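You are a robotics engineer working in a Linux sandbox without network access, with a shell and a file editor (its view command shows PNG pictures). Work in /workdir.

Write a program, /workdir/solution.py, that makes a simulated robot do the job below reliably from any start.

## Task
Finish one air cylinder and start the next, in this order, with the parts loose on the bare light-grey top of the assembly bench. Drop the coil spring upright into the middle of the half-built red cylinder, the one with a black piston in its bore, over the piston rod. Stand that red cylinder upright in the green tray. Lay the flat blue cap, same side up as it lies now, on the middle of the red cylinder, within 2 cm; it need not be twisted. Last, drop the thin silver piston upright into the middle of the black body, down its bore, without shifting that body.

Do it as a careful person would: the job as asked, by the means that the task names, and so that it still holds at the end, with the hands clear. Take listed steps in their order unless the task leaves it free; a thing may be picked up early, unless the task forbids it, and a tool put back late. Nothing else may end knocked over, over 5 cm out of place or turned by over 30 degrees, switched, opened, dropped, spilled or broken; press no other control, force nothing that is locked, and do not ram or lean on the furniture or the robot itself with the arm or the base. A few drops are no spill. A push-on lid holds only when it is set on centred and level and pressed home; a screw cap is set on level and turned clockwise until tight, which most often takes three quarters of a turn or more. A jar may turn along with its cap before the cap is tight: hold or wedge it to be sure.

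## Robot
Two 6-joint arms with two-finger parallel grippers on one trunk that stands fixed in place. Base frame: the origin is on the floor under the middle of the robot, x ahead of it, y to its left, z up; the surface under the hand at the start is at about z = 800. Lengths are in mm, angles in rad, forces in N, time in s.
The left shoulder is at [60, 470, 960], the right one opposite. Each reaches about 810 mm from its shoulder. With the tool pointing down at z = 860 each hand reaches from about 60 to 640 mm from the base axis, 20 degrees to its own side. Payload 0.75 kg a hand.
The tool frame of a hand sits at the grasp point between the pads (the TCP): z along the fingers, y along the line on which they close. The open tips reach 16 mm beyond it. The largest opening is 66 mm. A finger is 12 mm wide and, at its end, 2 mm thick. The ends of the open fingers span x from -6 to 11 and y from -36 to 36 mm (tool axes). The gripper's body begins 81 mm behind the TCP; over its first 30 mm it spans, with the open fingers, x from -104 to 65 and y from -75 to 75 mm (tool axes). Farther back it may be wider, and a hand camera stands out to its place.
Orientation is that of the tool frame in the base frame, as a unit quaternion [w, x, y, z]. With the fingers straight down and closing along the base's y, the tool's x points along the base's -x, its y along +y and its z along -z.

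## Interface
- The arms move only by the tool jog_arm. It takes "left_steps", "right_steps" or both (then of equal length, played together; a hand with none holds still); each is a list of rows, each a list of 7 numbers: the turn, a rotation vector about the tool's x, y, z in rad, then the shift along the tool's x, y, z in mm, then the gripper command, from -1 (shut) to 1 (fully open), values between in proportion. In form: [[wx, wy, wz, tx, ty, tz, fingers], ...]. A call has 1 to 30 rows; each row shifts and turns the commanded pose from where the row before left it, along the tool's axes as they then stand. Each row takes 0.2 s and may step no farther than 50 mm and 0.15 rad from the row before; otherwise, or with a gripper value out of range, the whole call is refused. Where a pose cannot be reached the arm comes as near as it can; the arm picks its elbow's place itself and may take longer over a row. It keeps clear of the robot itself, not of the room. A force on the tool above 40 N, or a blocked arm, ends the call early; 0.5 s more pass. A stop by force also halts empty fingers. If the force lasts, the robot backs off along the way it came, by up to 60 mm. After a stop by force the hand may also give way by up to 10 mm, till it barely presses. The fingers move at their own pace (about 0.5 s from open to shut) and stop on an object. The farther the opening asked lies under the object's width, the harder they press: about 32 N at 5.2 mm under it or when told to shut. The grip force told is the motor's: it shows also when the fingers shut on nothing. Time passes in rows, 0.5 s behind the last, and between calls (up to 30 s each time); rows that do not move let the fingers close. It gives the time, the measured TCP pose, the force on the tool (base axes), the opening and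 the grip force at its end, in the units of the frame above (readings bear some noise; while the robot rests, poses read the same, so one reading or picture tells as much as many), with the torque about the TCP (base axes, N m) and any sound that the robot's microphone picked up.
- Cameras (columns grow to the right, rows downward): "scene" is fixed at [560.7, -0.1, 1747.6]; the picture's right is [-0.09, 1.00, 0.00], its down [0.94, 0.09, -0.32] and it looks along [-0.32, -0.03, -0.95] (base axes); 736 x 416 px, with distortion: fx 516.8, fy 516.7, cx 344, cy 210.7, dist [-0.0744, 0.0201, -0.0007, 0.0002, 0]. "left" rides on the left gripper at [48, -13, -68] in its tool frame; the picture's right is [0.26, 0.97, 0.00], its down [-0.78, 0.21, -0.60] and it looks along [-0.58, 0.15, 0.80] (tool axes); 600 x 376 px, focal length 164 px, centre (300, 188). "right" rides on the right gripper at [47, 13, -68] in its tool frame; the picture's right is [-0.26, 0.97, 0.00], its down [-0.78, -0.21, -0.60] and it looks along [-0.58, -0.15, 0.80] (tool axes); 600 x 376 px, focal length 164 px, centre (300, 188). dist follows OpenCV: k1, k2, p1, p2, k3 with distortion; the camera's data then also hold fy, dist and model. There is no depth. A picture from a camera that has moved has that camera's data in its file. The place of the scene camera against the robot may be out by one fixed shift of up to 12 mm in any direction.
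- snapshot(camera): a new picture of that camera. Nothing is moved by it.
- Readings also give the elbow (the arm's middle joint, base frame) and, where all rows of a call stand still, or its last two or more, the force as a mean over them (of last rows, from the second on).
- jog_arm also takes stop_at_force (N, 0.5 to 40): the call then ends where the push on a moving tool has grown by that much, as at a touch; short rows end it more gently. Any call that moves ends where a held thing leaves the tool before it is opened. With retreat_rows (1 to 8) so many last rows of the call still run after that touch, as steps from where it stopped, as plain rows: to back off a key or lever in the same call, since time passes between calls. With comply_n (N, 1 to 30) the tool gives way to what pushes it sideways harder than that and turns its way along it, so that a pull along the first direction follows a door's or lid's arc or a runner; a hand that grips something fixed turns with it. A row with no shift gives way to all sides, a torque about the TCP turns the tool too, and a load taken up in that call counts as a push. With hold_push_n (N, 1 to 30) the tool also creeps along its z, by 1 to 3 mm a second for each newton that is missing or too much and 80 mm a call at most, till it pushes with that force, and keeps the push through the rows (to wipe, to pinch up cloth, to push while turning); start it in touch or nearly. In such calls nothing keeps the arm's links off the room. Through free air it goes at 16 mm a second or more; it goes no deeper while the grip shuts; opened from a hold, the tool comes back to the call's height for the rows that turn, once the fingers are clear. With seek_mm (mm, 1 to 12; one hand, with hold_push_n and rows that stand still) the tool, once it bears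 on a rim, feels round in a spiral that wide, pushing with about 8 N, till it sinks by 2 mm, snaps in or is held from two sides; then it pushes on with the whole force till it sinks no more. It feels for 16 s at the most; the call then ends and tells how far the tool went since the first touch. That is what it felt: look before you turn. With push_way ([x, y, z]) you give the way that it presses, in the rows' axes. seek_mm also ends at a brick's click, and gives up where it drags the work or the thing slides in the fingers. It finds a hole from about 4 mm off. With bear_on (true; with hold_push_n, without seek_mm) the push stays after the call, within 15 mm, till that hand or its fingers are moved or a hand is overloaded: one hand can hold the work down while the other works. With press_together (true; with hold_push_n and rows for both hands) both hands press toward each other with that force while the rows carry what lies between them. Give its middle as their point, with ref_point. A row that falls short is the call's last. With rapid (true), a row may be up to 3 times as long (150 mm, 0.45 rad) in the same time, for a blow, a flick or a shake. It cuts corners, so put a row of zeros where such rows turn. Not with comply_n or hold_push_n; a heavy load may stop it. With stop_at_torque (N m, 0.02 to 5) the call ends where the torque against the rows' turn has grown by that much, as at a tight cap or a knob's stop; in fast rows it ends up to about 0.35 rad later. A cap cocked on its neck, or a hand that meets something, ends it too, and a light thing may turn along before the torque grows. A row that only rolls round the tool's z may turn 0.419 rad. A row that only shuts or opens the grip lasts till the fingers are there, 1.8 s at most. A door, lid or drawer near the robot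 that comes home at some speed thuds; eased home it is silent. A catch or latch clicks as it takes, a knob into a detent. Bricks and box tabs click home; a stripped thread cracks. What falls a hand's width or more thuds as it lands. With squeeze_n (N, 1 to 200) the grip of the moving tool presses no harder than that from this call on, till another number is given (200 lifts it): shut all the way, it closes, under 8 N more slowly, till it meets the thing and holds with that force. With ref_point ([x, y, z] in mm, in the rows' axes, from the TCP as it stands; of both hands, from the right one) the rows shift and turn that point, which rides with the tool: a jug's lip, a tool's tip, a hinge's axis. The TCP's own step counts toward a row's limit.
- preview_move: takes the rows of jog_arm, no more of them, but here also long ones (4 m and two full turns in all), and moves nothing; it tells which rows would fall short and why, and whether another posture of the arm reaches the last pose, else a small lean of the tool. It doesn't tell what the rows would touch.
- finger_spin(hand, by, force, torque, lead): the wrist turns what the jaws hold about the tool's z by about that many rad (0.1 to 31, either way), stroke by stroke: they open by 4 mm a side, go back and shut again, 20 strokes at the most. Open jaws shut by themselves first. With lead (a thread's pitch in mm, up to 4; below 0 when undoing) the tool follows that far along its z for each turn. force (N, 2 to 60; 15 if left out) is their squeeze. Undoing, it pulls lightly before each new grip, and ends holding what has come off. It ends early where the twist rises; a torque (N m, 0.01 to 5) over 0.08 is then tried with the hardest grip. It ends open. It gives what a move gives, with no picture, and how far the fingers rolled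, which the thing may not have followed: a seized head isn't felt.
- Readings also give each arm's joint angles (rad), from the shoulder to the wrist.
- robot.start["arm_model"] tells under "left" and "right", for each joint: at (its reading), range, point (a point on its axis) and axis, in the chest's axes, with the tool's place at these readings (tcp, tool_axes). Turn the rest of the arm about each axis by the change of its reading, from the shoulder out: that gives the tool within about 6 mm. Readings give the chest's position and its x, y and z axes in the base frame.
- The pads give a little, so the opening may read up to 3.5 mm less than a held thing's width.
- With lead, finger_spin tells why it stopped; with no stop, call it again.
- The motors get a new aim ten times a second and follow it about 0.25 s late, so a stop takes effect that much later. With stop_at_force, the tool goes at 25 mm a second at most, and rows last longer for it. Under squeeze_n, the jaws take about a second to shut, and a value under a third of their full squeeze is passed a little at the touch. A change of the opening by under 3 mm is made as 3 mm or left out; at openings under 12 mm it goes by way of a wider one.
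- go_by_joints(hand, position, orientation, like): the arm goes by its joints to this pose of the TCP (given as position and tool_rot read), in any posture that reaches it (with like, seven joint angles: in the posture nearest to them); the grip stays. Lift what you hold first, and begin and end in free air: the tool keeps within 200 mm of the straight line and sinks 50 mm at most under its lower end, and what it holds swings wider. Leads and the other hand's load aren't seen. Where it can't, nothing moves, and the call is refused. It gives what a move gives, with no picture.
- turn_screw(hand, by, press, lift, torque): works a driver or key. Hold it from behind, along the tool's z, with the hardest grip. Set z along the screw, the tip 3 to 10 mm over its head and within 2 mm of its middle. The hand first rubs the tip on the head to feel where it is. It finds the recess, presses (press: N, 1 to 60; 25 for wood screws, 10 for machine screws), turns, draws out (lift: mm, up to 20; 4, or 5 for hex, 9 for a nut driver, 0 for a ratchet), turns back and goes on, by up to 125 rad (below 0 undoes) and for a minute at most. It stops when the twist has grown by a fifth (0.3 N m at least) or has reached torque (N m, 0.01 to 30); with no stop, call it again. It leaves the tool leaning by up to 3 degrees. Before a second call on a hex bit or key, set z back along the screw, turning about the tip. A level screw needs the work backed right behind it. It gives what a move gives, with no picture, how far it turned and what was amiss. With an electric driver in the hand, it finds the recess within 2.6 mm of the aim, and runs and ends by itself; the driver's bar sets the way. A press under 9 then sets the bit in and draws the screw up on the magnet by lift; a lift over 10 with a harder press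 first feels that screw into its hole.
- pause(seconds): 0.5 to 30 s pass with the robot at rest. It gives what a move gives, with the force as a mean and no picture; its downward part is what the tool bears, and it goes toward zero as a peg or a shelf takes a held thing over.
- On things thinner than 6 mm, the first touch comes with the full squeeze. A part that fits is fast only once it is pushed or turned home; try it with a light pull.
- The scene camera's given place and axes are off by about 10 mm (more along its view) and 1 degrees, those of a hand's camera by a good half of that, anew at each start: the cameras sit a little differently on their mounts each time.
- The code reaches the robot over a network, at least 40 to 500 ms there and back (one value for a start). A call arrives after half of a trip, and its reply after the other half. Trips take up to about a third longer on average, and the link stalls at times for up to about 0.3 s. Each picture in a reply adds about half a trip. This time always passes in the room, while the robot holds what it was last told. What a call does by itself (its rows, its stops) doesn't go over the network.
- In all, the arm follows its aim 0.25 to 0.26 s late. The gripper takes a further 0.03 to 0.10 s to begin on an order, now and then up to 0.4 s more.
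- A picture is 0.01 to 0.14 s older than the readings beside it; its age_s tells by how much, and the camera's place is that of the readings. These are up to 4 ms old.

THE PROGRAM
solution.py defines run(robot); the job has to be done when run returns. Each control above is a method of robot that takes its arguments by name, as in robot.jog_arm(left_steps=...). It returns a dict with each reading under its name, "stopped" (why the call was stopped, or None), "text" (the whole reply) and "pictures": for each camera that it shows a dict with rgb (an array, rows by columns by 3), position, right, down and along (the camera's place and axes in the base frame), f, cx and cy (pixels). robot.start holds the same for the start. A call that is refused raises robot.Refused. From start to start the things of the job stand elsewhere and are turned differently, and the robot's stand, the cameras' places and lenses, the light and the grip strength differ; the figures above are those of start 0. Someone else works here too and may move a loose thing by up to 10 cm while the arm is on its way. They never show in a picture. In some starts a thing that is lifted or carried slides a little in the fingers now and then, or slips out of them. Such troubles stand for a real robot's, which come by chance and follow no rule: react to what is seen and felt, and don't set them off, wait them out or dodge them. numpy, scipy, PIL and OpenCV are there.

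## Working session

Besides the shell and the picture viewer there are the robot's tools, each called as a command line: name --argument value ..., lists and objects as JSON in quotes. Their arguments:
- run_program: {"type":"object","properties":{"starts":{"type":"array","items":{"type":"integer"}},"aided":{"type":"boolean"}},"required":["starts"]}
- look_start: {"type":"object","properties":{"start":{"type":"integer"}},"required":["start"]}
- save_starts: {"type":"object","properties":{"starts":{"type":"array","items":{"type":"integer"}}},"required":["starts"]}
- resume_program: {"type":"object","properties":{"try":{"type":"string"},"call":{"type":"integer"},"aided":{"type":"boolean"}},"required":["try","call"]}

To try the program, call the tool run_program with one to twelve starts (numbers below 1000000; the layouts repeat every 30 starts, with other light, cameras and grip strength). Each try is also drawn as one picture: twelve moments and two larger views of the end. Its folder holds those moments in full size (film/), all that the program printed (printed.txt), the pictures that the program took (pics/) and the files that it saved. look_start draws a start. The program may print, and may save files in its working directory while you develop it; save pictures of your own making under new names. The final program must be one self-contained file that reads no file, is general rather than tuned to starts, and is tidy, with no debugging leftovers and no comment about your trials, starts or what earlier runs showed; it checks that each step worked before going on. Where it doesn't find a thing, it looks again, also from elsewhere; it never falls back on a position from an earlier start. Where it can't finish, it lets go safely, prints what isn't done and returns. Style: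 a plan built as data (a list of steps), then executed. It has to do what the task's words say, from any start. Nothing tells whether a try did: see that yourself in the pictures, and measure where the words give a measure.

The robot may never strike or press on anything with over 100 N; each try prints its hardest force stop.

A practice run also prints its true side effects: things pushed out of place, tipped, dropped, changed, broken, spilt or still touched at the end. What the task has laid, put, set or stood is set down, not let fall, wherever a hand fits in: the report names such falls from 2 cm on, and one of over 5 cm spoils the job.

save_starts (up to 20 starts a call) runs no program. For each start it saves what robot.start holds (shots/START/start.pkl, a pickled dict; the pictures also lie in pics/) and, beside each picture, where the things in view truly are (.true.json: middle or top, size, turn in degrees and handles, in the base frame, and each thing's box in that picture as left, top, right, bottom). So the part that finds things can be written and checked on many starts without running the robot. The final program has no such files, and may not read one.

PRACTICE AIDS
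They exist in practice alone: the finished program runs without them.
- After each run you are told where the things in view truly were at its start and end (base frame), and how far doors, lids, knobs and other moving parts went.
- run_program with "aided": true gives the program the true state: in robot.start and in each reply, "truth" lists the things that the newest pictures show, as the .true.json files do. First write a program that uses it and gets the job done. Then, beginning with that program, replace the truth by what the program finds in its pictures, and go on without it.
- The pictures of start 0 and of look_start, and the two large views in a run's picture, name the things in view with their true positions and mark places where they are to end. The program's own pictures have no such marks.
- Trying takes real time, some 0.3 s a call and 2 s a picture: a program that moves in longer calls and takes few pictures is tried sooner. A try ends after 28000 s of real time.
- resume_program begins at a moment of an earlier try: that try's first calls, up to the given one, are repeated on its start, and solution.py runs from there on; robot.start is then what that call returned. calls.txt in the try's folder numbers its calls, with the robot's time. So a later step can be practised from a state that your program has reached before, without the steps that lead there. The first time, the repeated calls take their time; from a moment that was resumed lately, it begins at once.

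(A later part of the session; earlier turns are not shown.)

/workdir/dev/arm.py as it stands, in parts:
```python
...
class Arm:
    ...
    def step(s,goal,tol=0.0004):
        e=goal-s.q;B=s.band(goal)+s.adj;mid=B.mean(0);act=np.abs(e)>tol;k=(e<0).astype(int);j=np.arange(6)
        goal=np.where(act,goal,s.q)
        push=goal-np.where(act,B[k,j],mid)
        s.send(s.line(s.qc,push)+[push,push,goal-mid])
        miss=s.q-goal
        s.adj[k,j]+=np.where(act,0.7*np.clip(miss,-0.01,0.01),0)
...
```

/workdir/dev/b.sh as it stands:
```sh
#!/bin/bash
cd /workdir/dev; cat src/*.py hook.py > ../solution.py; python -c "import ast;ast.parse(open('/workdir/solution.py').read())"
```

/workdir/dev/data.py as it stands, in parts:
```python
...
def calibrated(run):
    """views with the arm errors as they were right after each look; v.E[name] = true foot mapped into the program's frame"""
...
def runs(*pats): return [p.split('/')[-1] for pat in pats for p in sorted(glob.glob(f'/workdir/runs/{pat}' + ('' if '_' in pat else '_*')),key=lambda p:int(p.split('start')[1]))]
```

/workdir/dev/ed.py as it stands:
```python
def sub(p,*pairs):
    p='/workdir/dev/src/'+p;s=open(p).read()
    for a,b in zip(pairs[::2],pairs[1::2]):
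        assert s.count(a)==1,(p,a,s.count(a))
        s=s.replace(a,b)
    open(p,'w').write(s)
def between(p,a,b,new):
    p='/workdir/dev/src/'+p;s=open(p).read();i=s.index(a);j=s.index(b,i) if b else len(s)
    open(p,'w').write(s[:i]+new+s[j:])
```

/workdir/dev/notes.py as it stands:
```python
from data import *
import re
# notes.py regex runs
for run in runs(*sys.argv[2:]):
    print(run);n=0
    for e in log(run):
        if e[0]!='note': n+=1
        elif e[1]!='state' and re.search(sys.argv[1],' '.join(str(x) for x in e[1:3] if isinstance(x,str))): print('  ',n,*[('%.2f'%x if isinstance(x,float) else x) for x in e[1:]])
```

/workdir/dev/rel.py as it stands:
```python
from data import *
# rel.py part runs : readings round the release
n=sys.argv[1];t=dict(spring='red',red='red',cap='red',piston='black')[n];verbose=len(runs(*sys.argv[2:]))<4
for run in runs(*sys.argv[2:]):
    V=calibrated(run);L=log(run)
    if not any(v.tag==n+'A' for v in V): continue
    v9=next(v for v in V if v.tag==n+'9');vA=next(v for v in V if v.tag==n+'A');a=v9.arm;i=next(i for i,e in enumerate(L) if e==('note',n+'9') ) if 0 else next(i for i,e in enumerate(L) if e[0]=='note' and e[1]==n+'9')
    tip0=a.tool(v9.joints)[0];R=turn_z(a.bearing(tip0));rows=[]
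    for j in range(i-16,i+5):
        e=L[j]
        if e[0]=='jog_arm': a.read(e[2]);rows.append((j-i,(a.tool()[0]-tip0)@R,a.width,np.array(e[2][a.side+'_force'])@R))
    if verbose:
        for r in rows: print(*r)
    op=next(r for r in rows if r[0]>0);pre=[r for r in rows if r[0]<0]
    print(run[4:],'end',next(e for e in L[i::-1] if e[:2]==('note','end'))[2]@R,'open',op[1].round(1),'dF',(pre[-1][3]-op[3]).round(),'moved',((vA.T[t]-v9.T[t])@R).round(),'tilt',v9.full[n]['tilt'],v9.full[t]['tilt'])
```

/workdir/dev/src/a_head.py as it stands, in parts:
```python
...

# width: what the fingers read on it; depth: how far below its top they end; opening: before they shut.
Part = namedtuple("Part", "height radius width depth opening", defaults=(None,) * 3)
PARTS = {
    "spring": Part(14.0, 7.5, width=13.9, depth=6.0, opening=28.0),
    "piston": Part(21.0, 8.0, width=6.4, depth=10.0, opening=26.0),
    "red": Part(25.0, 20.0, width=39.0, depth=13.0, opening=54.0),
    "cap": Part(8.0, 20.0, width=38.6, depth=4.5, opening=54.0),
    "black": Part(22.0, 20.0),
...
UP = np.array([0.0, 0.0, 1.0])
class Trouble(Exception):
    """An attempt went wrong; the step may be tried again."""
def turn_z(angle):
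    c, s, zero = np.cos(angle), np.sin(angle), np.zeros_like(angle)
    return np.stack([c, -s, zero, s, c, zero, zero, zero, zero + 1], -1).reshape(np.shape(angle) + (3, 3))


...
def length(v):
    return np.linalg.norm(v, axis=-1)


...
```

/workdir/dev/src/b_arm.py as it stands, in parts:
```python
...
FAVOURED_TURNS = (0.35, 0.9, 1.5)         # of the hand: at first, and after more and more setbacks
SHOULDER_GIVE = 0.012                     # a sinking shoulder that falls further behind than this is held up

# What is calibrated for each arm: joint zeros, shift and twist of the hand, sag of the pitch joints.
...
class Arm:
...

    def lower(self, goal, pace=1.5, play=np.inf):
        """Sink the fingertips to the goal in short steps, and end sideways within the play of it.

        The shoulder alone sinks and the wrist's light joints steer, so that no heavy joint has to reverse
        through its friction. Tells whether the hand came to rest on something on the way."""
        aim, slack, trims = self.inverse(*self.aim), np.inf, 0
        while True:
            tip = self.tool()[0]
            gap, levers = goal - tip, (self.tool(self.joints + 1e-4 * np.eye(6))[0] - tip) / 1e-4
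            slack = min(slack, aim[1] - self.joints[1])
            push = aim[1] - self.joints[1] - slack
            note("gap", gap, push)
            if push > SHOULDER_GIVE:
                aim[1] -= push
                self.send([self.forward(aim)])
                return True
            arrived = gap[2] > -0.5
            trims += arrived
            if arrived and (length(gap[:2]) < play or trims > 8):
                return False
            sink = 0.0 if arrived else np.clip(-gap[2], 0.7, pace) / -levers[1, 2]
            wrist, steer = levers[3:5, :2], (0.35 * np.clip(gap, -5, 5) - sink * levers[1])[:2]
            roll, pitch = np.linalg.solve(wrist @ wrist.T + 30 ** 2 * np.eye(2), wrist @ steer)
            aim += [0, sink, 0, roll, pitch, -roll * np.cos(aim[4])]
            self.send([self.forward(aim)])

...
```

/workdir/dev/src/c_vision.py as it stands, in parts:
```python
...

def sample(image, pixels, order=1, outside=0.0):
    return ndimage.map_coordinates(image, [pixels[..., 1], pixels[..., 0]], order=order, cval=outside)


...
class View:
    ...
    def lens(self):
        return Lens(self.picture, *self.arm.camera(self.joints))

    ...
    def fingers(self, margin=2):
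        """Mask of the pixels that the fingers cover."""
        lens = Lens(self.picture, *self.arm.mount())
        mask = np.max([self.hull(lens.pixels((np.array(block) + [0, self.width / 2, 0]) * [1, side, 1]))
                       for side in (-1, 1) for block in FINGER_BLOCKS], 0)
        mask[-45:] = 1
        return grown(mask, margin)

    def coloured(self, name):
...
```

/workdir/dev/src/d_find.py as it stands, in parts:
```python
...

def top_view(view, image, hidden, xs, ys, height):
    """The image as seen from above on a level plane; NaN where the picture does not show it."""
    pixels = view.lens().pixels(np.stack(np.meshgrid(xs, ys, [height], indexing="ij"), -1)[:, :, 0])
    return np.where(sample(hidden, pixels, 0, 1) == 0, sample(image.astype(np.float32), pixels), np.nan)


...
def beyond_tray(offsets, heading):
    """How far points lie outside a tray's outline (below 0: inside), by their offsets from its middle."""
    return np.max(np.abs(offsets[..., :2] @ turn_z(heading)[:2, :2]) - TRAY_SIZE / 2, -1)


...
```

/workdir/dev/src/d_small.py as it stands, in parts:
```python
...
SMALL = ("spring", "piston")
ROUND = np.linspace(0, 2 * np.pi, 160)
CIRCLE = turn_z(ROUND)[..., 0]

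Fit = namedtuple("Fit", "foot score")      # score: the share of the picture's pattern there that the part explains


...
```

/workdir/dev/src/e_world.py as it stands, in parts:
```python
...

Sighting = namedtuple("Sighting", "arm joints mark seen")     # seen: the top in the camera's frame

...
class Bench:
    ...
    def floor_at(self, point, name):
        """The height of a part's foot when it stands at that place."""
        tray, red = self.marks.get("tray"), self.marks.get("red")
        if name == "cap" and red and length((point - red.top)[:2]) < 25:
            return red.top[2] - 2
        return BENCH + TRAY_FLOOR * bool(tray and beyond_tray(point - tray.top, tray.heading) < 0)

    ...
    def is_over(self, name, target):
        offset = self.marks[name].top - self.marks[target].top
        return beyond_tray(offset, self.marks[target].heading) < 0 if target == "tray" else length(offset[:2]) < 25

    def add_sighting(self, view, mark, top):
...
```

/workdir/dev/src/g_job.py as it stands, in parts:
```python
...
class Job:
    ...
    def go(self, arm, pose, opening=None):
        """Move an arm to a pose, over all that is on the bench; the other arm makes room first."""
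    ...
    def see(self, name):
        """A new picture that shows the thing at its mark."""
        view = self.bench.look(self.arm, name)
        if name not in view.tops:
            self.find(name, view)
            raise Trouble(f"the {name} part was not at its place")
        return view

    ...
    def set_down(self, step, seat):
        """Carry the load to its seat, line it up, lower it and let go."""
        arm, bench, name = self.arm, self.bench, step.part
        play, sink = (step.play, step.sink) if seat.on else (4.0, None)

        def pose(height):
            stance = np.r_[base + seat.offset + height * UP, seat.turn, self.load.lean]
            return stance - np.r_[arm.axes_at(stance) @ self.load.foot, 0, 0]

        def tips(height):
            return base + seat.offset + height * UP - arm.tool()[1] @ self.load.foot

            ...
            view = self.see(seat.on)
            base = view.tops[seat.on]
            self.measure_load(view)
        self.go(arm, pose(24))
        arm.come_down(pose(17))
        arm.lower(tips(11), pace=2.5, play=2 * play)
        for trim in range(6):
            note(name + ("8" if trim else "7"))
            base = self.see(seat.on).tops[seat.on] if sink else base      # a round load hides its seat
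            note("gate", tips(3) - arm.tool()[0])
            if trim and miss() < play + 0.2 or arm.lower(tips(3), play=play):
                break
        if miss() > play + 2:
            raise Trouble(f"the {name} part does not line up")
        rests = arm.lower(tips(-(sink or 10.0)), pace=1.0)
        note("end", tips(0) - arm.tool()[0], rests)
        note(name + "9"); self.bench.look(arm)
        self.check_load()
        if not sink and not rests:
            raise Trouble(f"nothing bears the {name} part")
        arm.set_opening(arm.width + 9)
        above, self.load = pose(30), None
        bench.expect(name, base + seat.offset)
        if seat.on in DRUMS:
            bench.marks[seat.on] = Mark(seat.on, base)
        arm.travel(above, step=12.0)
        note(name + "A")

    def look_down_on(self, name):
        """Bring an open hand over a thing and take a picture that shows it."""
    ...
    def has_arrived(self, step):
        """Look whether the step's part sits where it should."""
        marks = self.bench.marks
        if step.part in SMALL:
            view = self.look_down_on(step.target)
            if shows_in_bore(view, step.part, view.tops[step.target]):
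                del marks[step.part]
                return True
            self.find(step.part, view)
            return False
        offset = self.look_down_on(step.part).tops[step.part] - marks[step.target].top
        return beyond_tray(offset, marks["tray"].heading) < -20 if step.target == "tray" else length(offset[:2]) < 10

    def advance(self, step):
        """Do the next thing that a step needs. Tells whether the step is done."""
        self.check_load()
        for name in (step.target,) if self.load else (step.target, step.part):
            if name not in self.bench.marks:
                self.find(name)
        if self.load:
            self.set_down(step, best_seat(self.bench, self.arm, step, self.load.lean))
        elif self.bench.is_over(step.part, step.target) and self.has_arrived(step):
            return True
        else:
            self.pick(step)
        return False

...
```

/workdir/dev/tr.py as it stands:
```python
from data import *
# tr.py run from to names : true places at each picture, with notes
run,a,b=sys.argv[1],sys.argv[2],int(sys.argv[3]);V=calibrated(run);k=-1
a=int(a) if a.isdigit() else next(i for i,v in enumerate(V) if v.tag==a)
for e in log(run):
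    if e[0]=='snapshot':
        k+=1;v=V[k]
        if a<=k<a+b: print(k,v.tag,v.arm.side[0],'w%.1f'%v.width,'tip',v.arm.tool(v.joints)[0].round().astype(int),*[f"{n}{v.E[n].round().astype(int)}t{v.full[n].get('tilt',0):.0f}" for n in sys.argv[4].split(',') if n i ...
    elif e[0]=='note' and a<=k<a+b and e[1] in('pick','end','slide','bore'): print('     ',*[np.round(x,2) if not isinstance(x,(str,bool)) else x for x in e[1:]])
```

```bash
cd /workdir/dev; python rel.py red 019 020 | cut -c1-110; cat gaps.py; python tr.py 020_start70 spring0 8 spring,red; python notes.py gap 020_start70 | sed -n 4,24p
```

```text
start58 end [-1.91  0.23 -1.92] open [0.2 0.3 0.2] dF [-1. -0.  1.] moved [0. 0. 0.] tilt 0 0
start60 end [-1.8   0.32 -2.6 ] open [-0.2 -0.2 -0.2] dF [4. 2. 4.] moved [ 0.  0. -1.] tilt 1 1
start62 end [-1.74  0.24 -0.34] open [-0.  -0.3 -0.1] dF [ 0. -0.  0.] moved [0. 0. 0.] tilt 0 0
start63 end [-1.2  -0.    0.33] open [-1.   0.4 -0.2] dF [1. 0. 2.] moved [0. 0. 0.] tilt 0 0
start64 end [-1.83 -0.23 -0.53] open [-0.4 -0.7 -0.4] dF [ 2. -0.  3.] moved [0. 0. 0.] tilt 0 0
start65 end [-2.11 -0.4   0.25] open [-0.1 -0.6  0.2] dF [-6.  1.  0.] moved [0. 1. 0.] tilt 0 0
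start66 end [-1.34  0.15 -2.12] open [-0.3  0.5 -1.1] dF [-2. -0.  1.] moved [ 0.  0. -1.] tilt 1 1
start67 end [-1.81 -0.02 -0.35] open [-0.1  0.2  0.2] dF [ 4. -0.  4.] moved [0. 0. 0.] tilt 0 0
start68 end [-2.43 -0.48 -0.89] open [-0.8 -0.4 -0.8] dF [2. 1. 3.] moved [0. 0. 0.] tilt 0 0
start69 end [-1.5   0.22 -0.77] open [-0.1  0.1 -0.7] dF [-6. -2. -0.] moved [0. 0. 0.] tilt 0 0
start61 end [-0.49  0.07 -0.19] open [-1.6  0.1 -2.2] dF [-11.   1.  -1.] moved [ 1. -1.  0.] tilt 0 0
start66 end [-1.89 -0.14 -1.94] open [-0.5 -0.2 -0.1] dF [-7. -1. -3.] moved [ 0.  0. -1.] tilt 1 1
start70 end [-1.5  -0.35 -0.65] open [-0.1  0.  -0.2] dF [-3. -2.  0.] moved [ 0.  0. -1.] tilt 1 1
start71 end [-1.89  0.31 -1.11] open [ 1.5 -0.4  1. ] dF [-4.  1.  5.] moved [ 1. -1.  0.] tilt 0 0
start72 end [-1.72  0.18  3.33] open [-0.1  0.8 -0. ] dF [ 2. -1.  3.] moved [0. 0. 0.] tilt 0 0
start73 end [-1.23 -0.51 -1.26] open [-0.1 -0.8  0.5] dF [-8.  0.  4.] moved [0. 0. 0.] tilt 0 0
start74 end [-0.95  0.6  -0.49] open [-4.8  0.2 -6. ] dF [-1. -1.  1.] moved [-1.  1.  0.] tilt 0 0
start75 end [-1.64 -0.35 -1.26] open [-0.1 -0.  -0.2] dF [ 6. -0.  2.] moved [ 0.  0. -1.] tilt 0 0
start80 end [-1.84 -0.36 -1.61] open [-0.5  0.4 -1.2] dF [ 4. -0.  4.] moved [0. 0. 0.] tilt 0 0
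start81 end [-0.46  0.36 -2.53] open [ 0.4 -0.1  0. ] dF [-4.  0.  1.] moved [0. 0. 0.] tilt 0 0
start83 end [-2.09  0.22 -1.2 ] open [-1.4 -0.5 -1.2] dF [-1.  2.  0.] moved [0. 0. 0.] tilt 0 0
start88 end [-0.66  0.18 -0.93] open [-0.3  0.8 -1. ] dF [12. -1.  6.] moved [0. 0. 0.] tilt 0 0
from data import *
# gaps.py run from to
run=sys.argv[1];n=0;out=[]
for e in log(run):
    if e[0]!='note':
        n+=1
        if e[0]=='go_by_joints' and out: print(' '.join(out));out=[]
        if e[0]=='snapshot' and out: out.append('LOOK')
    elif e[1]=='gap' and int(sys.argv[2])<=n<=int(sys.argv[3]): out.append('(%.1f %.1f %.1f|%d)'%(*e[2],1000*e[3]))
print(' '.join(out))
10 spring0 r w27.9 tip [371   2 852] spring[406  28 800]t0 red[483 -51 800]t0 sees red black spring
11 spring2 r w27.9 tip [406  28 827] spring[406  28 800]t0 red[483 -51 800]t0 sees red black spring
12 spring3 r w27.9 tip [406  27 817] spring[406  28 800]t0 red[483 -51 800]t0 sees red black spring
      pick spring right 0.3 0.35
13 spring0 r w27.9 tip [371   1 846] spring[406  28 800]t0 red[483 -51 800]t0 sees red black spring
14 spring2 r w27.9 tip [406  28 829] spring[406  28 800]t0 red[483 -51 800]t0 sees red black spring
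15 spring3 r w27.9 tip [406  28 819] spring[406  28 800]t0 red[483 -51 800]t0 sees red black spring
16 spring4 r w13.7 tip [407  29 808] spring[405  28 800]t0 red[483 -51 800]t0 sees red black
17 spring6 r w13.7 tip [443 -72 848] spring[442 -73 841]t1 red[483 -51 800]t0 sees red black
   41 gap [-0.83 -2.13 -5.44] 0.00
   42 gap [0.64 0.83 1.73] 0.00
   43 gap [0.65 1.08 2.18] 0.00
   44 gap [0.55 0.98 2.28] 0.00
   45 gap [0.45 0.98 2.28] 0.00
   46 gap [-0.09  0.43  2.6 ] 0.00
   47 gap [-0.22  0.64 -9.35] 0.00
   48 gap [-0.12  0.64 -9.15] 0.00
   49 gap [-0.25  0.3  -9.32] 0.01
   50 gap [-0.35  0.1  -9.22] 0.01
   51 gap [-0.66 -0.1  -7.82] 0.01
   52 gap [-0.46 -0.96 -7.79] 0.01
   53 gap [ 0.29 -1.04 -5.62] 0.01
   54 gap [-0.14 -1.09 -5.6 ] 0.01
   62 gap [ 0.23  0.17 -9.3 ] 0.00
   63 gap [ 0.35  0.64 -7.2 ] 0.00
   64 gap [ 0.78  0.56 -2.95] 0.00
   65 gap [ 0.37 -0.07 -2.38] 0.00
   66 gap [ 0.37 -0.08  0.72] 0.00
   67 gap [  0.42   0.01 -11.21] 0.00
   68 gap [  0.43  -0.29 -10.51] 0.00
```

```bash
cd /workdir/dev; python - <<'E'
from ed import *
between('a_head.py','# play:','# width:','''# play: how far off its target's middle a part may be; sink: how far below the target's top its foot is let go.
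Step = namedtuple("Step", "words part target play sink")
PLAN = [
    Step("drop the coil spring into the red cylinder", "spring", "red", play=0.6, sink=2.0),
    Step("stand the red cylinder in the green tray", "red", "tray", play=4.0, sink=0.5),
    Step("lay the blue cap on the red cylinder", "cap", "red", play=0.6, sink=1.0),
    Step("drop the thin piston into the black body", "piston", "black", play=0.4, sink=3.5),
]

''')
sub('b_arm.py','SHOULDER_GIVE = 0.012                     # a sinking shoulder that falls further behind than this is held up\n','',
'def lower(self, goal, pace=1.5, play=np.inf):','def lower(self, goal, pace=1.5, play=np.inf, give=0.022):',
'through its friction. Tells whether the hand came to rest on something on the way."""','through its friction. Tells whether something held the hand up, so that the shoulder fell behind by the give."""',
'push > SHOULDER_GIVE','push > give')
sub('g_job.py','else (4.0, None)','else (4.0, 0.5)',
'''            base = self.see(seat.on).tops[seat.on] if sink else base      # a round load hides its seat
''','''            if seat.on and name in SMALL:      # a larger load hides its seat
                base = self.see(seat.on).tops[seat.on]
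''',
'rests = arm.lower(tips(-(sink or 10.0)), pace=1.0)','rests = arm.lower(tips(-sink), pace=1.0, give=0.01)',
'''        if not sink and not rests:
            raise Trouble(f"nothing bears the {name} part")
''','')
between('g_job.py','        offset = self.look_down_on(step.part)','    def advance','''        view = self.look_down_on(step.part)
        top = view.tops[step.part]
        if step.target == "tray":
            return share_around(view, "tray", top - PARTS[step.part].height * UP, 30) > 0.7
        return self.bench.is_over(step.part, step.target) and share_around(view, step.target, top - 4 * UP, 32) < 0.03

''')
sub('g_job.py','''        marks = self.bench.marks
        if step.part in SMALL:''','''        if step.part in SMALL:''','del marks[step.part]','del self.bench.marks[step.part]')
sub('d_find.py','def top_view(','''def share_around(view, name, middle, radius):
    """The share of a level circle that has a thing's colour, as far as the fingers leave it in view."""
    pixels = view.lens().pixels(middle + radius * CIRCLE)
    free = sample(view.fingers(), pixels, 0, 1) == 0
    return sample(view.coloured(name), pixels, 0)[free].sum() / max(free.sum(), 1)


def top_view(''')
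sub('d_small.py','''ROUND = np.linspace(0, 2 * np.pi, 160)
CIRCLE = turn_z(ROUND)[..., 0]
''','')
sub('c_vision.py','def sample(','''ROUND = np.linspace(0, 2 * np.pi, 160)
CIRCLE = turn_z(ROUND)[..., 0]


def sample(''')
sub('e_world.py','length((point - red.top)[:2]) < 25:','overlaps(name, point, red):',
'''        offset = self.marks[name].top - self.marks[target].top
        return beyond_tray(offset, self.marks[target].heading) < 0 if target == "tray" else length(offset[:2]) < 25
''','''        return overlaps(name, self.marks[name].top, self.marks[target])
''','bool(tray and beyond_tray(point - tray.top, tray.heading) < 0)','bool(tray and overlaps(name, point, tray))',
'Sighting = namedtuple','''def overlaps(name, point, mark):
    """Whether a part at that point is on or in the marked thing, and not beside it."""
    if mark.name == "tray":
        return beyond_tray(point - mark.top, mark.heading) < 0
    return length((point - mark.top)[:2]) < PARTS[name].radius + PARTS[mark.name].radius - 3


Sighting = namedtuple''')
E
cat > o8.py <<'E'
from data import *
for run in runs('019','020'):
    V=calibrated(run);o=[]
    for tag,n,t,d,r in(('redA','red','tray',25,30),('capA','cap','red',4,32)):
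        v=next((v for v in V if v.tag==tag and n in v.tops),None)
        if v: o+=['%.2f'%share_around(v,t,v.tops[n]-d*UP,r)]
    print(run[9:],*o,end=' | ')
E
python o8.py
```

```text
58 0.68 0.00 | 60 0.82 0.00 | 61 | 62 0.79 0.00 | 63 1.00 0.00 | 64 0.78 0.00 | 65 0.88 0.00 | 66 0.81 0.00 | 67 1.00 0.00 | 68 0.73 0.00 | 69 0.89 0.00 | 61 0.97 0.00 | 66 0.81 0.00 | 70 0.81 0.00 | 71 0.68 0.00 | 72 1.00 0.00 | 73 1.00 0.00 | 74 1.00 0.00 | 75 0.79 0.00 | 80 1.00 0.00 | 81 0.72 0.00 | 83 1.00 0.00 | 88 0.71 0.00 | 
```

```bash
cd /workdir/dev; python - <<'E'
from ed import *
sub('g_job.py','''            return share_around(view, "tray", top - PARTS[step.part].height * UP, 30) > 0.7
''','''            tray = self.bench.marks["tray"]
            return beyond_tray(top - tray.top, tray.heading) < -20 and share_around(view, "tray", top - 12 * UP, 30) > 0.5
''')
E
sed -i "s/'tray',25,30/'tray',12,30/" o8.py; python o8.py; ./b.sh
```

```text
58 1.00 0.00 | 60 0.98 0.00 | 61 | 62 1.00 0.00 | 63 1.00 0.00 | 64 1.00 0.00 | 65 1.00 0.00 | 66 1.00 0.00 | 67 1.00 0.00 | 68 1.00 0.00 | 69 1.00 0.00 | 61 1.00 0.00 | 66 1.00 0.00 | 70 1.00 0.00 | 71 1.00 0.00 | 72 1.00 0.00 | 73 0.89 0.00 | 74 1.00 0.00 | 75 1.00 0.00 | 80 1.00 0.00 | 81 1.00 0.00 | 83 1.00 0.00 | 88 1.00 0.00 | 
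```

run_program --starts '[71,73,76,77,78,79,82,84,85,86,87,89]' --aided true

```text
start 71: the program ran to its end; ended at 319 s after 278 calls; force stops 0; side effects: none; picture: runs/021_start71/film.png
truly, at the start (base frame, mm): coil spring middle [546.0, 204.0, 807.0], turned -25.0 degrees; half-built cylinder middle [475.0, 83.0, 812.0], turned -90.0 degrees; finished tray top [496.0, -171.0, 803.0], turned -61.0 degrees; dispensed cylinder cap middle [353.0, 118.0, 804.0], turned 14.0 degrees; thin piston middle [331.0, 221.0, 810.0], turned -129.0 degrees; narrow-bore cylinder body middle [459.0, 165.0, 811.0], turned -117.0 degrees; left plug front thumb screw middle [684.0, 317.0, 860.0], turned to 0.0 degrees (shut 0.0, open 270.0); wide-bore cylinder body middle [697.0, 515.0, 981.0], turned -78.0 degrees; left signal plug middle [707.0, 317.0, 851.0], turned -90.0 degrees; left plug rear thumb screw middle [730.0, 317.0, 860.0], turned to 0.0 degrees (shut 0.0, open 270.0); left signal cable middle [740.0, 351.0, 858.0]; wide piston middle [475.0, 83.0, 813.0], turned -105.0 degrees; workpiece pallet middle [755.0, 548.0, 954.0], turned -90.0 degrees; finished tray middle [496.0, -171.0, 807.0], turned -61.0 degrees
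truly, at the end (base frame, mm): half-built cylinder middle [502.0, -169.0, 816.0], turned -115.0 degrees; finished tray top [496.0, -171.0, 803.0], turned -61.0 degrees; dispensed cylinder cap middle [502.0, -169.0, 830.0], turned -13.0 degrees; thin piston middle [460.0, 164.0, 813.0], turned -131.0 degrees; narrow-bore cylinder body middle [460.0, 164.0, 811.0], turned -117.0 degrees; gauge lever middle [657.0, -322.0, 940.0], turned to -0.0 degrees (shut 0.0, open 55.0); finished tray middle [496.0, -171.0, 807.0], turned -61.0 degrees
truly, parts that move: left plug front thumb screw turns from 0 (shut) to 270 (open) degrees: 0 at the start, 0 to 0 on the way, 0 at the end; left plug rear thumb screw turns from 0 (shut) to 270 (open) degrees: 0 at the start, 0 to 0 on the way, 0 at the end; gauge lever turns from 0 (shut) to 55 (open) degrees: -0 at the start, -0 to -0 on the way, -0 at the end; right plug front thumb screw turns from 0 (shut) to 270 (open) degrees: 0 at the start, 0 to 0 on the way, 0 at the end; right plug rear thumb screw turns from 0 (shut) to 270 (open) degrees: 0 at the start, 0 to 0 on the way, 0 at the end
While trying to drop the thin piston into the black body: the piston part was not at its place.
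calls 279 pics 43 cpu 21

start 73: the program ran to its end; ended at 322 s after 289 calls; force stops 0; side effects: none; picture: runs/021_start73/film.png
truly, at the start (base frame, mm): coil spring middle [599.0, 35.0, 807.0], turned -101.0 degrees; half-built cylinder middle [525.0, 24.0, 812.0], turned -90.0 degrees; finished tray top [590.0, -155.0, 803.0], turned -90.0 degrees; dispensed cylinder cap middle [484.0, -150.0, 804.0], turned -100.0 degrees; thin piston middle [342.0, 136.0, 810.0], turned 156.0 degrees; narrow-bore cylinder body middle [442.0, 216.0, 811.0], turned -40.0 degrees; wide piston middle [525.0, 24.0, 813.0], turned -105.0 degrees; finished tray middle [590.0, -155.0, 807.0], turned -90.0 degrees; left signal plug middle [757.0, 317.0, 851.0], turned -90.0 degrees
truly, at the end (base frame, mm): half-built cylinder middle [594.0, -154.0, 816.0], turned -120.0 degrees; finished tray top [590.0, -155.0, 803.0], turned -90.0 degrees; dispensed cylinder cap middle [594.0, -154.0, 830.0], turned -118.0 degrees; thin piston middle [441.0, 215.0, 813.0], turned 173.0 degrees; narrow-bore cylinder body middle [442.0, 215.0, 811.0], turned -40.0 degrees
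truly, parts that move: right plug front thumb screw turns from 0 (shut) to 270 (open) degrees: 0 at the start, 0 to 0 on the way, 0 at the end; right plug rear thumb screw turns from 0 (shut) to 270 (open) degrees: 0 at the start, 0 to 0 on the way, 0 at the end; gauge lever turns from 0 (shut) to 55 (open) degrees: -0 at the start, -0 to -0 on the way, -0 at the end; gauge zero key slides from 0 (shut) to 3 (open) mm: -0 at the start, -0 to -0 on the way, -0 at the end; gauge foot slides from 0 (shut) to 58 (open) mm: -0 at the start, -0 to -0 on the way, -0 at the end; leak tester guard turns from 0 (shut) to 100 (open) degrees: 0 at the start, 0 to 0 on the way, 0 at the end
calls 290 pics 44 cpu 19

start 76: the program ran to its end; ended at 337 s after 283 calls; force stops 0; side effects: none; picture: runs/021_start76/film.png
truly, at the start (base frame, mm): coil spring middle [482.0, 122.0, 807.0], turned -77.0 degrees; half-built cylinder middle [525.0, 60.0, 812.0], turned -90.0 degrees; finished tray top [516.0, -176.0, 803.0], turned 180.0 degrees; dispensed cylinder cap middle [422.0, -62.0, 804.0], turned -27.0 degrees; thin piston middle [399.0, 37.0, 810.0], turned 18.0 degrees; narrow-bore cylinder body middle [511.0, 254.0, 811.0], turned 160.0 degrees; finished tray middle [516.0, -176.0, 807.0], turned 180.0 degrees; wide piston middle [525.0, 60.0, 813.0], turned -105.0 degrees
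truly, at the end (base frame, mm): half-built cylinder middle [518.0, -175.0, 816.0], turned -112.0 degrees; finished tray top [516.0, -176.0, 803.0], turned 180.0 degrees; dispensed cylinder cap middle [518.0, -175.0, 830.0], turned -43.0 degrees; thin piston middle [510.0, 255.0, 813.0], turned 35.0 degrees; narrow-bore cylinder body middle [511.0, 255.0, 811.0], turned 160.0 degrees; finished tray middle [516.0, -176.0, 807.0], turned 180.0 degrees
truly, parts that move: right plug front thumb screw turns from 0 (shut) to 270 (open) degrees: 0 at the start, 0 to 0 on the way, 0 at the end; right plug rear thumb screw turns from 0 (shut) to 270 (open) degrees: 0 at the start, 0 to 0 on the way, 0 at the end; gauge lever turns from 0 (shut) to 55 (open) degrees: -0 at the start, -0 to -0 on the way, -0 at the end; gauge foot slides from 0 (shut) to 58 (open) mm: -0 at the start, -0 to -0 on the way, -0 at the end; leak tester guard turns from 0 (shut) to 100 (open) degrees: 0 at the start, 0 to 0 on the way, 0 at the end; spring shuttle slides from 0 (shut) to 76 (open) mm: 0 at the start, 0 to 0 on the way, 0 at the end
calls 284 pics 42 cpu 18

start 77: the program ran to its end; ended at 340 s after 285 calls; force stops 0; side effects: none; picture: runs/021_start77/film.png
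truly, at the start (base frame, mm): coil spring middle [528.0, 57.0, 807.0], turned -39.0 degrees; half-built cylinder middle [344.0, -23.0, 812.0], turned -90.0 degrees; finished tray top [345.0, -271.0, 803.0], turned -76.0 degrees; dispensed cylinder cap middle [400.0, -50.0, 804.0], turned -98.0 degrees; thin piston middle [361.0, 80.0, 810.0], turned -51.0 degrees; narrow-bore cylinder body middle [445.0, 248.0, 811.0], turned -110.0 degrees; wide piston middle [344.0, -23.0, 813.0], turned -105.0 degrees; finished tray middle [345.0, -271.0, 807.0], turned -76.0 degrees; gauge lever middle [657.0, -323.0, 940.0], turned to -0.0 degrees (shut 0.0, open 55.0); right signal plug middle [707.0, -38.0, 851.0], turned -90.0 degrees
truly, at the end (base frame, mm): half-built cylinder middle [346.0, -270.0, 816.0], turned -112.0 degrees; finished tray top [345.0, -271.0, 803.0], turned -76.0 degrees; dispensed cylinder cap middle [346.0, -270.0, 830.0], turned -114.0 degrees; thin piston middle [445.0, 248.0, 813.0], turned -22.0 degrees; narrow-bore cylinder body middle [445.0, 248.0, 811.0], turned -110.0 degrees; finished tray middle [345.0, -271.0, 807.0], turned -76.0 degrees
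truly, parts that move: gauge lever turns from 0 (shut) to 55 (open) degrees: -0 at the start, -0 to -0 on the way, -0 at the end; right plug front thumb screw turns from 0 (shut) to 270 (open) degrees: 0 at the start, 0 to 0 on the way, 0 at the end; right plug rear thumb screw turns from 0 (shut) to 270 (open) degrees: 0 at the start, 0 to 0 on the way, 0 at the end; gauge foot slides from 0 (shut) to 58 (open) mm: -0 at the start, -0 to -0 on the way, -0 at the end
While trying to drop the coil spring into the red cylinder: the spring part was not at its place.
calls 286 pics 47 cpu 33

start 78: the program ran to its end; ended at 345 s after 293 calls; force stops 0; side effects: none; picture: runs/021_start78/film.png
truly, at the start (base frame, mm): coil spring middle [590.0, 257.0, 807.0], turned -42.0 degrees; half-built cylinder middle [525.0, 86.0, 812.0], turned -90.0 degrees; finished tray top [497.0, -189.0, 803.0], turned 135.0 degrees; dispensed cylinder cap middle [397.0, -41.0, 804.0], turned -103.0 degrees; thin piston middle [434.0, 97.0, 810.0], turned -33.0 degrees; narrow-bore cylinder body middle [508.0, 194.0, 811.0], turned 139.0 degrees; finished tray middle [497.0, -189.0, 807.0], turned 135.0 degrees; wide piston middle [525.0, 86.0, 813.0], turned -105.0 degrees; gauge lever middle [707.0, -322.0, 940.0], turned to -0.0 degrees (shut 0.0, open 55.0)
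truly, at the end (base frame, mm): half-built cylinder middle [503.0, -185.0, 816.0], turned -114.0 degrees; finished tray top [497.0, -189.0, 803.0], turned 135.0 degrees; dispensed cylinder cap middle [503.0, -185.0, 830.0], turned -122.0 degrees; thin piston middle [508.0, 194.0, 813.0], turned -33.0 degrees; narrow-bore cylinder body middle [507.0, 194.0, 811.0], turned 139.0 degrees; finished tray middle [497.0, -189.0, 807.0], turned 135.0 degrees
truly, parts that move: gauge lever turns from 0 (shut) to 55 (open) degrees: -0 at the start, -0 to -0 on the way, -0 at the end; right plug front thumb screw turns from 0 (shut) to 270 (open) degrees: 0 at the start, 0 to 0 on the way, 0 at the end; right plug rear thumb screw turns from 0 (shut) to 270 (open) degrees: 0 at the start, 0 to 0 on the way, 0 at the end; gauge zero key slides from 0 (shut) to 3 (open) mm: -0 at the start, -0 to -0 on the way, -0 at the end; gauge foot slides from 0 (shut) to 58 (open) mm: -0 at the start, -0 to -0 on the way, -0 at the end; leak tester guard turns from 0 (shut) to 100 (open) degrees: 0 at the start, 0 to 0 on the way, 0 at the end; test key slides from 0 (shut) to 3 (open) mm: -0 at the start, -0 to -0 on the way, -0 at the end
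While trying to lay the blue cap on the red cylinder: the red part was not at its place.
While trying to drop the thin piston into the black body: the piston part was not at its place.
calls 294 pics 47 cpu 20

start 79: the program ran to its end; ended at 291 s after 250 calls; force stops 0; side effects: none; picture: runs/021_start79/film.png
truly, at the start (base frame, mm): coil spring middle [511.0, -42.0, 807.0], turned 68.0 degrees; half-built cylinder middle [475.0, -88.0, 812.0], turned -90.0 degrees; finished tray top [565.0, -413.0, 803.0], turned -91.0 degrees; dispensed cylinder cap middle [357.0, -79.0, 804.0], turned -166.0 degrees; thin piston middle [265.0, 12.0, 810.0], turned -25.0 degrees; narrow-bore cylinder body middle [363.0, 103.0, 811.0], turned -90.0 degrees; wide piston middle [475.0, -88.0, 813.0], turned -105.0 degrees; gauge lever middle [657.0, -322.0, 940.0], turned to -0.0 degrees (shut 0.0, open 55.0); wide-bore cylinder body middle [697.0, 515.0, 981.0], turned -78.0 degrees; finished tray middle [565.0, -413.0, 807.0], turned -91.0 degrees; workpiece pallet middle [755.0, 548.0, 954.0], turned -90.0 degrees; gauge foot middle [708.0, -357.0, 848.0], slid to -0.0 (shut 0.0, open 58.0)
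truly, at the end (base frame, mm): half-built cylinder middle [563.0, -414.0, 816.0], turned -126.0 degrees; finished tray top [565.0, -413.0, 803.0], turned -91.0 degrees; dispensed cylinder cap middle [563.0, -414.0, 830.0], turned 156.0 degrees; thin piston middle [362.0, 104.0, 813.0], turned -10.0 degrees; narrow-bore cylinder body middle [363.0, 104.0, 811.0], turned -90.0 degrees; finished tray middle [565.0, -413.0, 807.0], turned -91.0 degrees; gauge lever middle [657.0, -322.0, 940.0], turned to -0.0 degrees (shut 0.0, open 55.0)
truly, parts that move: gauge lever turns from 0 (shut) to 55 (open) degrees: -0 at the start, -0 to -0 on the way, -0 at the end; gauge foot slides from 0 (shut) to 58 (open) mm: -0 at the start, -0 to -0 on the way, -0 at the end; right plug front thumb screw turns from 0 (shut) to 270 (open) degrees: 0 at the start, 0 to 0 on the way, 0 at the end; right plug rear thumb screw turns from 0 (shut) to 270 (open) degrees: 0 at the start, 0 to 0 on the way, 0 at the end; leak tester guard turns from 0 (shut) to 100 (open) degrees: 0 at the start, 0 to 0 on the way, 0 at the end; spring shuttle slides from 0 (shut) to 76 (open) mm: 0 at the start, 0 to 0 on the way, 0 at the end; cap feed key slides from 0 (shut) to 3 (open) mm: -0 at the start, -0 to -0 on the way, -0 at the end; spring feed key slides from 0 (shut) to 3 (open) mm: -0 at the start, -0 to -0 on the way, -0 at the end
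calls 251 pics 42 cpu 18

start 82: the program ran to its end; ended at 349 s after 269 calls; force stops 0; side effects: none; picture: runs/021_start82/film.png
truly, at the start (base frame, mm): half-built cylinder middle [421.0, -23.0, 812.0], turned -90.0 degrees; finished tray top [438.0, -293.0, 803.0], turned 94.0 degrees; dispensed cylinder cap middle [272.0, -148.0, 804.0], turned -145.0 degrees; thin piston middle [268.0, 51.0, 810.0], turned 100.0 degrees; narrow-bore cylinder body middle [385.0, 291.0, 811.0], turned -15.0 degrees; wide piston middle [421.0, -23.0, 813.0], turned -105.0 degrees; finished tray middle [438.0, -293.0, 807.0], turned 94.0 degrees
truly, at the end (base frame, mm): half-built cylinder middle [439.0, -294.0, 816.0], turned -117.0 degrees; finished tray top [438.0, -293.0, 803.0], turned 94.0 degrees; dispensed cylinder cap middle [439.0, -294.0, 830.0], turned -138.0 degrees; thin piston middle [384.0, 292.0, 813.0], turned 132.0 degrees; narrow-bore cylinder body middle [385.0, 291.0, 811.0], turned -15.0 degrees; finished tray middle [438.0, -293.0, 807.0], turned 94.0 degrees; gauge lever middle [657.0, -323.0, 940.0], turned to -0.0 degrees (shut 0.0, open 55.0)
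truly, parts that move: gauge lever turns from 0 (shut) to 55 (open) degrees: -0 at the start, -0 to -0 on the way, -0 at the end; right plug front thumb screw turns from 0 (shut) to 270 (open) degrees: 0 at the start, 0 to 0 on the way, 0 at the end; right plug rear thumb screw turns from 0 (shut) to 270 (open) degrees: 0 at the start, 0 to 0 on the way, 0 at the end; gauge foot slides from 0 (shut) to 58 (open) mm: -0 at the start, -0 to -0 on the way, -0 at the end; leak tester guard turns from 0 (shut) to 100 (open) degrees: 0 at the start, 0 to 0 on the way, 0 at the end; test key slides from 0 (shut) to 3 (open) mm: -0 at the start, -0 to -0 on the way, -0 at the end
While trying to drop the coil spring into the red cylinder: the spring part was not at its place.
calls 270 pics 45 cpu 22

start 84: the program ran to its end; ended at 341 s after 275 calls; force stops 0; side effects: none; picture: runs/021_start84/film.png
truly, at the start (base frame, mm): coil spring middle [550.0, 23.0, 807.0], turned -56.0 degrees; half-built cylinder middle [386.0, -23.0, 812.0], turned -90.0 degrees; finished tray top [483.0, -295.0, 803.0], turned 30.0 degrees; dispensed cylinder cap middle [324.0, -229.0, 804.0], turned 121.0 degrees; thin piston middle [319.0, 62.0, 810.0], turned 2.0 degrees; narrow-bore cylinder body middle [424.0, 103.0, 811.0], turned -44.0 degrees; wide piston middle [386.0, -23.0, 813.0], turned -105.0 degrees; finished tray middle [483.0, -295.0, 807.0], turned 30.0 degrees; wide-bore cylinder body middle [748.0, 515.0, 981.0], turned -78.0 degrees; gauge lever middle [707.0, -323.0, 940.0], turned to -0.0 degrees (shut 0.0, open 55.0)
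truly, at the end (base frame, mm): half-built cylinder middle [482.0, -295.0, 816.0], turned -122.0 degrees; finished tray top [483.0, -295.0, 803.0], turned 30.0 degrees; dispensed cylinder cap middle [482.0, -295.0, 830.0], turned 105.0 degrees; thin piston middle [425.0, 102.0, 813.0], turned 11.0 degrees; narrow-bore cylinder body middle [425.0, 103.0, 811.0], turned -44.0 degrees; finished tray middle [483.0, -295.0, 807.0], turned 30.0 degrees
truly, parts that move: gauge lever turns from 0 (shut) to 55 (open) degrees: -0 at the start, -0 to -0 on the way, -0 at the end; right plug front thumb screw turns from 0 (shut) to 270 (open) degrees: 0 at the start, 0 to 0 on the way, 0 at the end; right plug rear thumb screw turns from 0 (shut) to 270 (open) degrees: 0 at the start, 0 to 0 on the way, 0 at the end; gauge foot slides from 0 (shut) to 58 (open) mm: -0 at the start, -0 to -0 on the way, -0 at the end; leak tester guard turns from 0 (shut) to 100 (open) degrees: 0 at the start, 0 to 0 on the way, 0 at the end; spring shuttle slides from 0 (shut) to 76 (open) mm: 0 at the start, 0 to 0 on the way, 0 at the end
While trying to drop the coil spring into the red cylinder: the spring part was not at its place.
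calls 276 pics 46 cpu 21

start 85: the program ran to its end; ended at 319 s after 243 calls; force stops 0; side effects: none; picture: runs/021_start85/film.png
truly, at the start (base frame, mm): coil spring middle [388.0, -102.0, 807.0], turned -76.0 degrees; half-built cylinder middle [475.0, -187.0, 812.0], turned -90.0 degrees; finished tray top [485.0, -433.0, 803.0], turned -76.0 degrees; dispensed cylinder cap middle [304.0, -372.0, 804.0], turned -68.0 degrees; thin piston middle [382.0, 44.0, 810.0], turned -174.0 degrees; narrow-bore cylinder body middle [442.0, -84.0, 811.0], turned 46.0 degrees; finished tray middle [485.0, -433.0, 807.0], turned -76.0 degrees; gauge lever middle [657.0, -372.0, 940.0], turned to -0.0 degrees (shut 0.0, open 55.0); wide piston middle [475.0, -187.0, 813.0], turned -105.0 degrees; gauge foot middle [708.0, -407.0, 848.0], slid to -0.0 (shut 0.0, open 58.0); leak tester guard middle [716.0, -530.0, 867.0], turned to 0.0 degrees (shut 0.0, open 100.0); right signal plug middle [707.0, -88.0, 851.0], turned -90.0 degrees; right signal cable middle [741.0, -61.0, 862.0]; left plug front thumb screw middle [684.0, 267.0, 860.0], turned to 0.0 degrees (shut 0.0, open 270.0)
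truly, at the end (base frame, mm): coil spring middle [483.0, -431.0, 819.0], turned -119.0 degrees; half-built cylinder middle [485.0, -431.0, 816.0], turned -119.0 degrees; finished tray top [485.0, -433.0, 803.0], turned -76.0 degrees; dispensed cylinder cap middle [485.0, -431.0, 830.0], turned -79.0 degrees; thin piston middle [442.0, -84.0, 813.0], turned 173.0 degrees; narrow-bore cylinder body middle [442.0, -84.0, 811.0], turned 46.0 degrees; wide piston middle [485.0, -431.0, 817.0], turned -134.0 degrees; finished tray middle [485.0, -433.0, 807.0], turned -76.0 degrees
truly, parts that move: gauge lever turns from 0 (shut) to 55 (open) degrees: -0 at the start, -0 to -0 on the way, -0 at the end; gauge foot slides from 0 (shut) to 58 (open) mm: -0 at the start, -0 to -0 on the way, -0 at the end; leak tester guard turns from 0 (shut) to 100 (open) degrees: 0 at the start, 0 to 0 on the way, 0 at the end; left plug front thumb screw turns from 0 (shut) to 270 (open) degrees: 0 at the start, 0 to 0 on the way, 0 at the end; left plug rear thumb screw turns from 0 (shut) to 270 (open) degrees: 0 at the start, 0 to 0 on the way, 0 at the end; right plug front thumb screw turns from 0 (shut) to 270 (open) degrees: 0 at the start, 0 to 0 on the way, 0 at the end; right plug rear thumb screw turns from 0 (shut) to 270 (open) degrees: 0 at the start, 0 to 0 on the way, 0 at the end
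calls 244 pics 42 cpu 20

start 86: the program ran to its end; ended at 305 s after 249 calls; force stops 0; side effects: none; picture: runs/021_start86/film.png
truly, at the start (base frame, mm): coil spring middle [483.0, -113.0, 807.0], turned 58.0 degrees; half-built cylinder middle [475.0, -158.0, 812.0], turned -90.0 degrees; finished tray top [507.0, -442.0, 803.0], turned -125.0 degrees; dispensed cylinder cap middle [331.0, -214.0, 804.0], turned -178.0 degrees; thin piston middle [430.0, -58.0, 810.0], turned -157.0 degrees; narrow-bore cylinder body middle [439.0, 97.0, 811.0], turned 91.0 degrees; wide piston middle [475.0, -158.0, 813.0], turned -105.0 degrees; gauge lever middle [657.0, -323.0, 940.0], turned to -0.0 degrees (shut 0.0, open 55.0); finished tray middle [507.0, -442.0, 807.0], turned -125.0 degrees; gauge zero key middle [710.0, -367.0, 961.0], slid to -0.0 (shut 0.0, open 3.0); gauge foot middle [708.0, -357.0, 848.0], slid to -0.0 (shut 0.0, open 58.0)
truly, at the end (base frame, mm): half-built cylinder middle [506.0, -439.0, 816.0], turned -123.0 degrees; finished tray top [507.0, -442.0, 803.0], turned -125.0 degrees; dispensed cylinder cap middle [506.0, -439.0, 830.0], turned 142.0 degrees; thin piston middle [438.0, 96.0, 813.0], turned -141.0 degrees; narrow-bore cylinder body middle [439.0, 97.0, 811.0], turned 91.0 degrees; finished tray middle [507.0, -442.0, 807.0], turned -125.0 degrees; gauge lever middle [657.0, -323.0, 940.0], turned to -0.0 degrees (shut 0.0, open 55.0)
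truly, parts that move: gauge lever turns from 0 (shut) to 55 (open) degrees: -0 at the start, -0 to -0 on the way, -0 at the end; gauge zero key slides from 0 (shut) to 3 (open) mm: -0 at the start, -0 to -0 on the way, -0 at the end; gauge foot slides from 0 (shut) to 58 (open) mm: -0 at the start, -0 to -0 on the way, -0 at the end; right plug front thumb screw turns from 0 (shut) to 270 (open) degrees: 0 at the start, 0 to 0 on the way, 0 at the end; leak tester guard turns from 0 (shut) to 100 (open) degrees: 0 at the start, 0 to 0 on the way, 0 at the end; test key slides from 0 (shut) to 3 (open) mm: -0 at the start, -0 to -0 on the way, -0 at the end; spring shuttle slides from 0 (shut) to 76 (open) mm: 0 at the start, 0 to 0 on the way, 0 at the end; parts scale tare button slides from 0 (shut) to 2 (open) mm: -0 at the start, -0 to -0 on the way, -0 at the end
calls 250 pics 42 cpu 20

start 87: the program ran to its end; ended at 287 s after 258 calls; force stops 0; side effects: none; picture: runs/021_start87/film.png
truly, at the start (base frame, mm): coil spring middle [508.0, 49.0, 807.0], turned -24.0 degrees; half-built cylinder middle [475.0, -1.0, 812.0], turned -90.0 degrees; finished tray top [448.0, -248.0, 803.0], turned 76.0 degrees; dispensed cylinder cap middle [347.0, -39.0, 804.0], turned -125.0 degrees; thin piston middle [465.0, 71.0, 810.0], turned -21.0 degrees; narrow-bore cylinder body middle [511.0, 165.0, 811.0], turned 148.0 degrees; finished tray middle [448.0, -248.0, 807.0], turned 76.0 degrees; wide piston middle [475.0, -1.0, 813.0], turned -105.0 degrees; left plug front thumb screw middle [684.0, 267.0, 860.0], turned to 0.0 degrees (shut 0.0, open 270.0)
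truly, at the end (base frame, mm): half-built cylinder middle [451.0, -249.0, 816.0], turned -115.0 degrees; finished tray top [448.0, -248.0, 803.0], turned 76.0 degrees; dispensed cylinder cap middle [451.0, -249.0, 830.0], turned -152.0 degrees; thin piston middle [511.0, 165.0, 813.0], turned -14.0 degrees; narrow-bore cylinder body middle [511.0, 165.0, 811.0], turned 148.0 degrees; finished tray middle [448.0, -248.0, 807.0], turned 76.0 degrees; wide-bore cylinder body middle [697.0, 465.0, 981.0], turned -78.0 degrees
truly, parts that move: left plug front thumb screw turns from 0 (shut) to 270 (open) degrees: 0 at the start, 0 to 0 on the way, 0 at the end; gauge lever turns from 0 (shut) to 55 (open) degrees: -0 at the start, -0 to -0 on the way, -0 at the end; left plug rear thumb screw turns from 0 (shut) to 270 (open) degrees: 0 at the start, 0 to 0 on the way, 0 at the end; right plug front thumb screw turns from 0 (shut) to 270 (open) degrees: 0 at the start, 0 to 0 on the way, 0 at the end; right plug rear thumb screw turns from 0 (shut) to 270 (open) degrees: 0 at the start, 0 to 0 on the way, 0 at the end; spring shuttle slides from 0 (shut) to 76 (open) mm: 0 at the start, 0 to 0 on the way, 0 at the end
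calls 259 pics 42 cpu 19

start 89: the program ran to its end; ended at 381 s after 269 calls; force stops 0; side effects: none; picture: runs/021_start89/film.png
truly, at the start (base frame, mm): coil spring middle [540.0, -162.0, 807.0], turned -17.0 degrees; half-built cylinder middle [475.0, -123.0, 812.0], turned -90.0 degrees; finished tray top [471.0, -416.0, 803.0], turned -110.0 degrees; dispensed cylinder cap middle [308.0, -150.0, 804.0], turned -67.0 degrees; thin piston middle [371.0, 79.0, 810.0], turned -69.0 degrees; narrow-bore cylinder body middle [483.0, 73.0, 811.0], turned -173.0 degrees; wide piston middle [475.0, -123.0, 813.0], turned -105.0 degrees; finished tray middle [471.0, -416.0, 807.0], turned -110.0 degrees; gauge lever middle [657.0, -322.0, 940.0], turned to -0.0 degrees (shut 0.0, open 55.0); right plug front thumb screw middle [684.0, -38.0, 860.0], turned to 0.0 degrees (shut 0.0, open 270.0); right signal plug middle [707.0, -38.0, 851.0], turned -90.0 degrees; gauge zero key middle [710.0, -367.0, 961.0], slid to -0.0 (shut 0.0, open 3.0); right signal cable middle [741.0, -11.0, 862.0]; gauge foot middle [708.0, -357.0, 848.0], slid to -0.0 (shut 0.0, open 58.0)
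truly, at the end (base frame, mm): half-built cylinder middle [475.0, -415.0, 816.0], turned -122.0 degrees; finished tray top [471.0, -416.0, 803.0], turned -110.0 degrees; dispensed cylinder cap middle [475.0, -415.0, 830.0], turned -112.0 degrees; thin piston middle [482.0, 72.0, 813.0], turned -63.0 degrees; narrow-bore cylinder body middle [482.0, 73.0, 811.0], turned -172.0 degrees; finished tray middle [471.0, -416.0, 807.0], turned -110.0 degrees; gauge lever middle [657.0, -322.0, 940.0], turned to -0.0 degrees (shut 0.0, open 55.0)
truly, parts that move: gauge lever turns from 0 (shut) to 55 (open) degrees: -0 at the start, -0 to -0 on the way, -0 at the end; right plug front thumb screw turns from 0 (shut) to 270 (open) degrees: 0 at the start, 0 to 0 on the way, 0 at the end; gauge zero key slides from 0 (shut) to 3 (open) mm: -0 at the start, -0 to -0 on the way, -0 at the end; gauge foot slides from 0 (shut) to 58 (open) mm: -0 at the start, -0 to -0 on the way, -0 at the end; leak tester guard turns from 0 (shut) to 100 (open) degrees: 0 at the start, 0 to 0 on the way, 0 at the end; test key slides from 0 (shut) to 3 (open) mm: -0 at the start, -0 to -0 on the way, -0 at the end; right plug rear thumb screw turns from 0 (shut) to 270 (open) degrees: 0 at the start, 0 to 0 on the way, 0 at the end; cap feed key slides from 0 (shut) to 3 (open) mm: -0 at the start, -0 to -0 on the way, -0 at the end
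calls 270 pics 43 cpu 21
```

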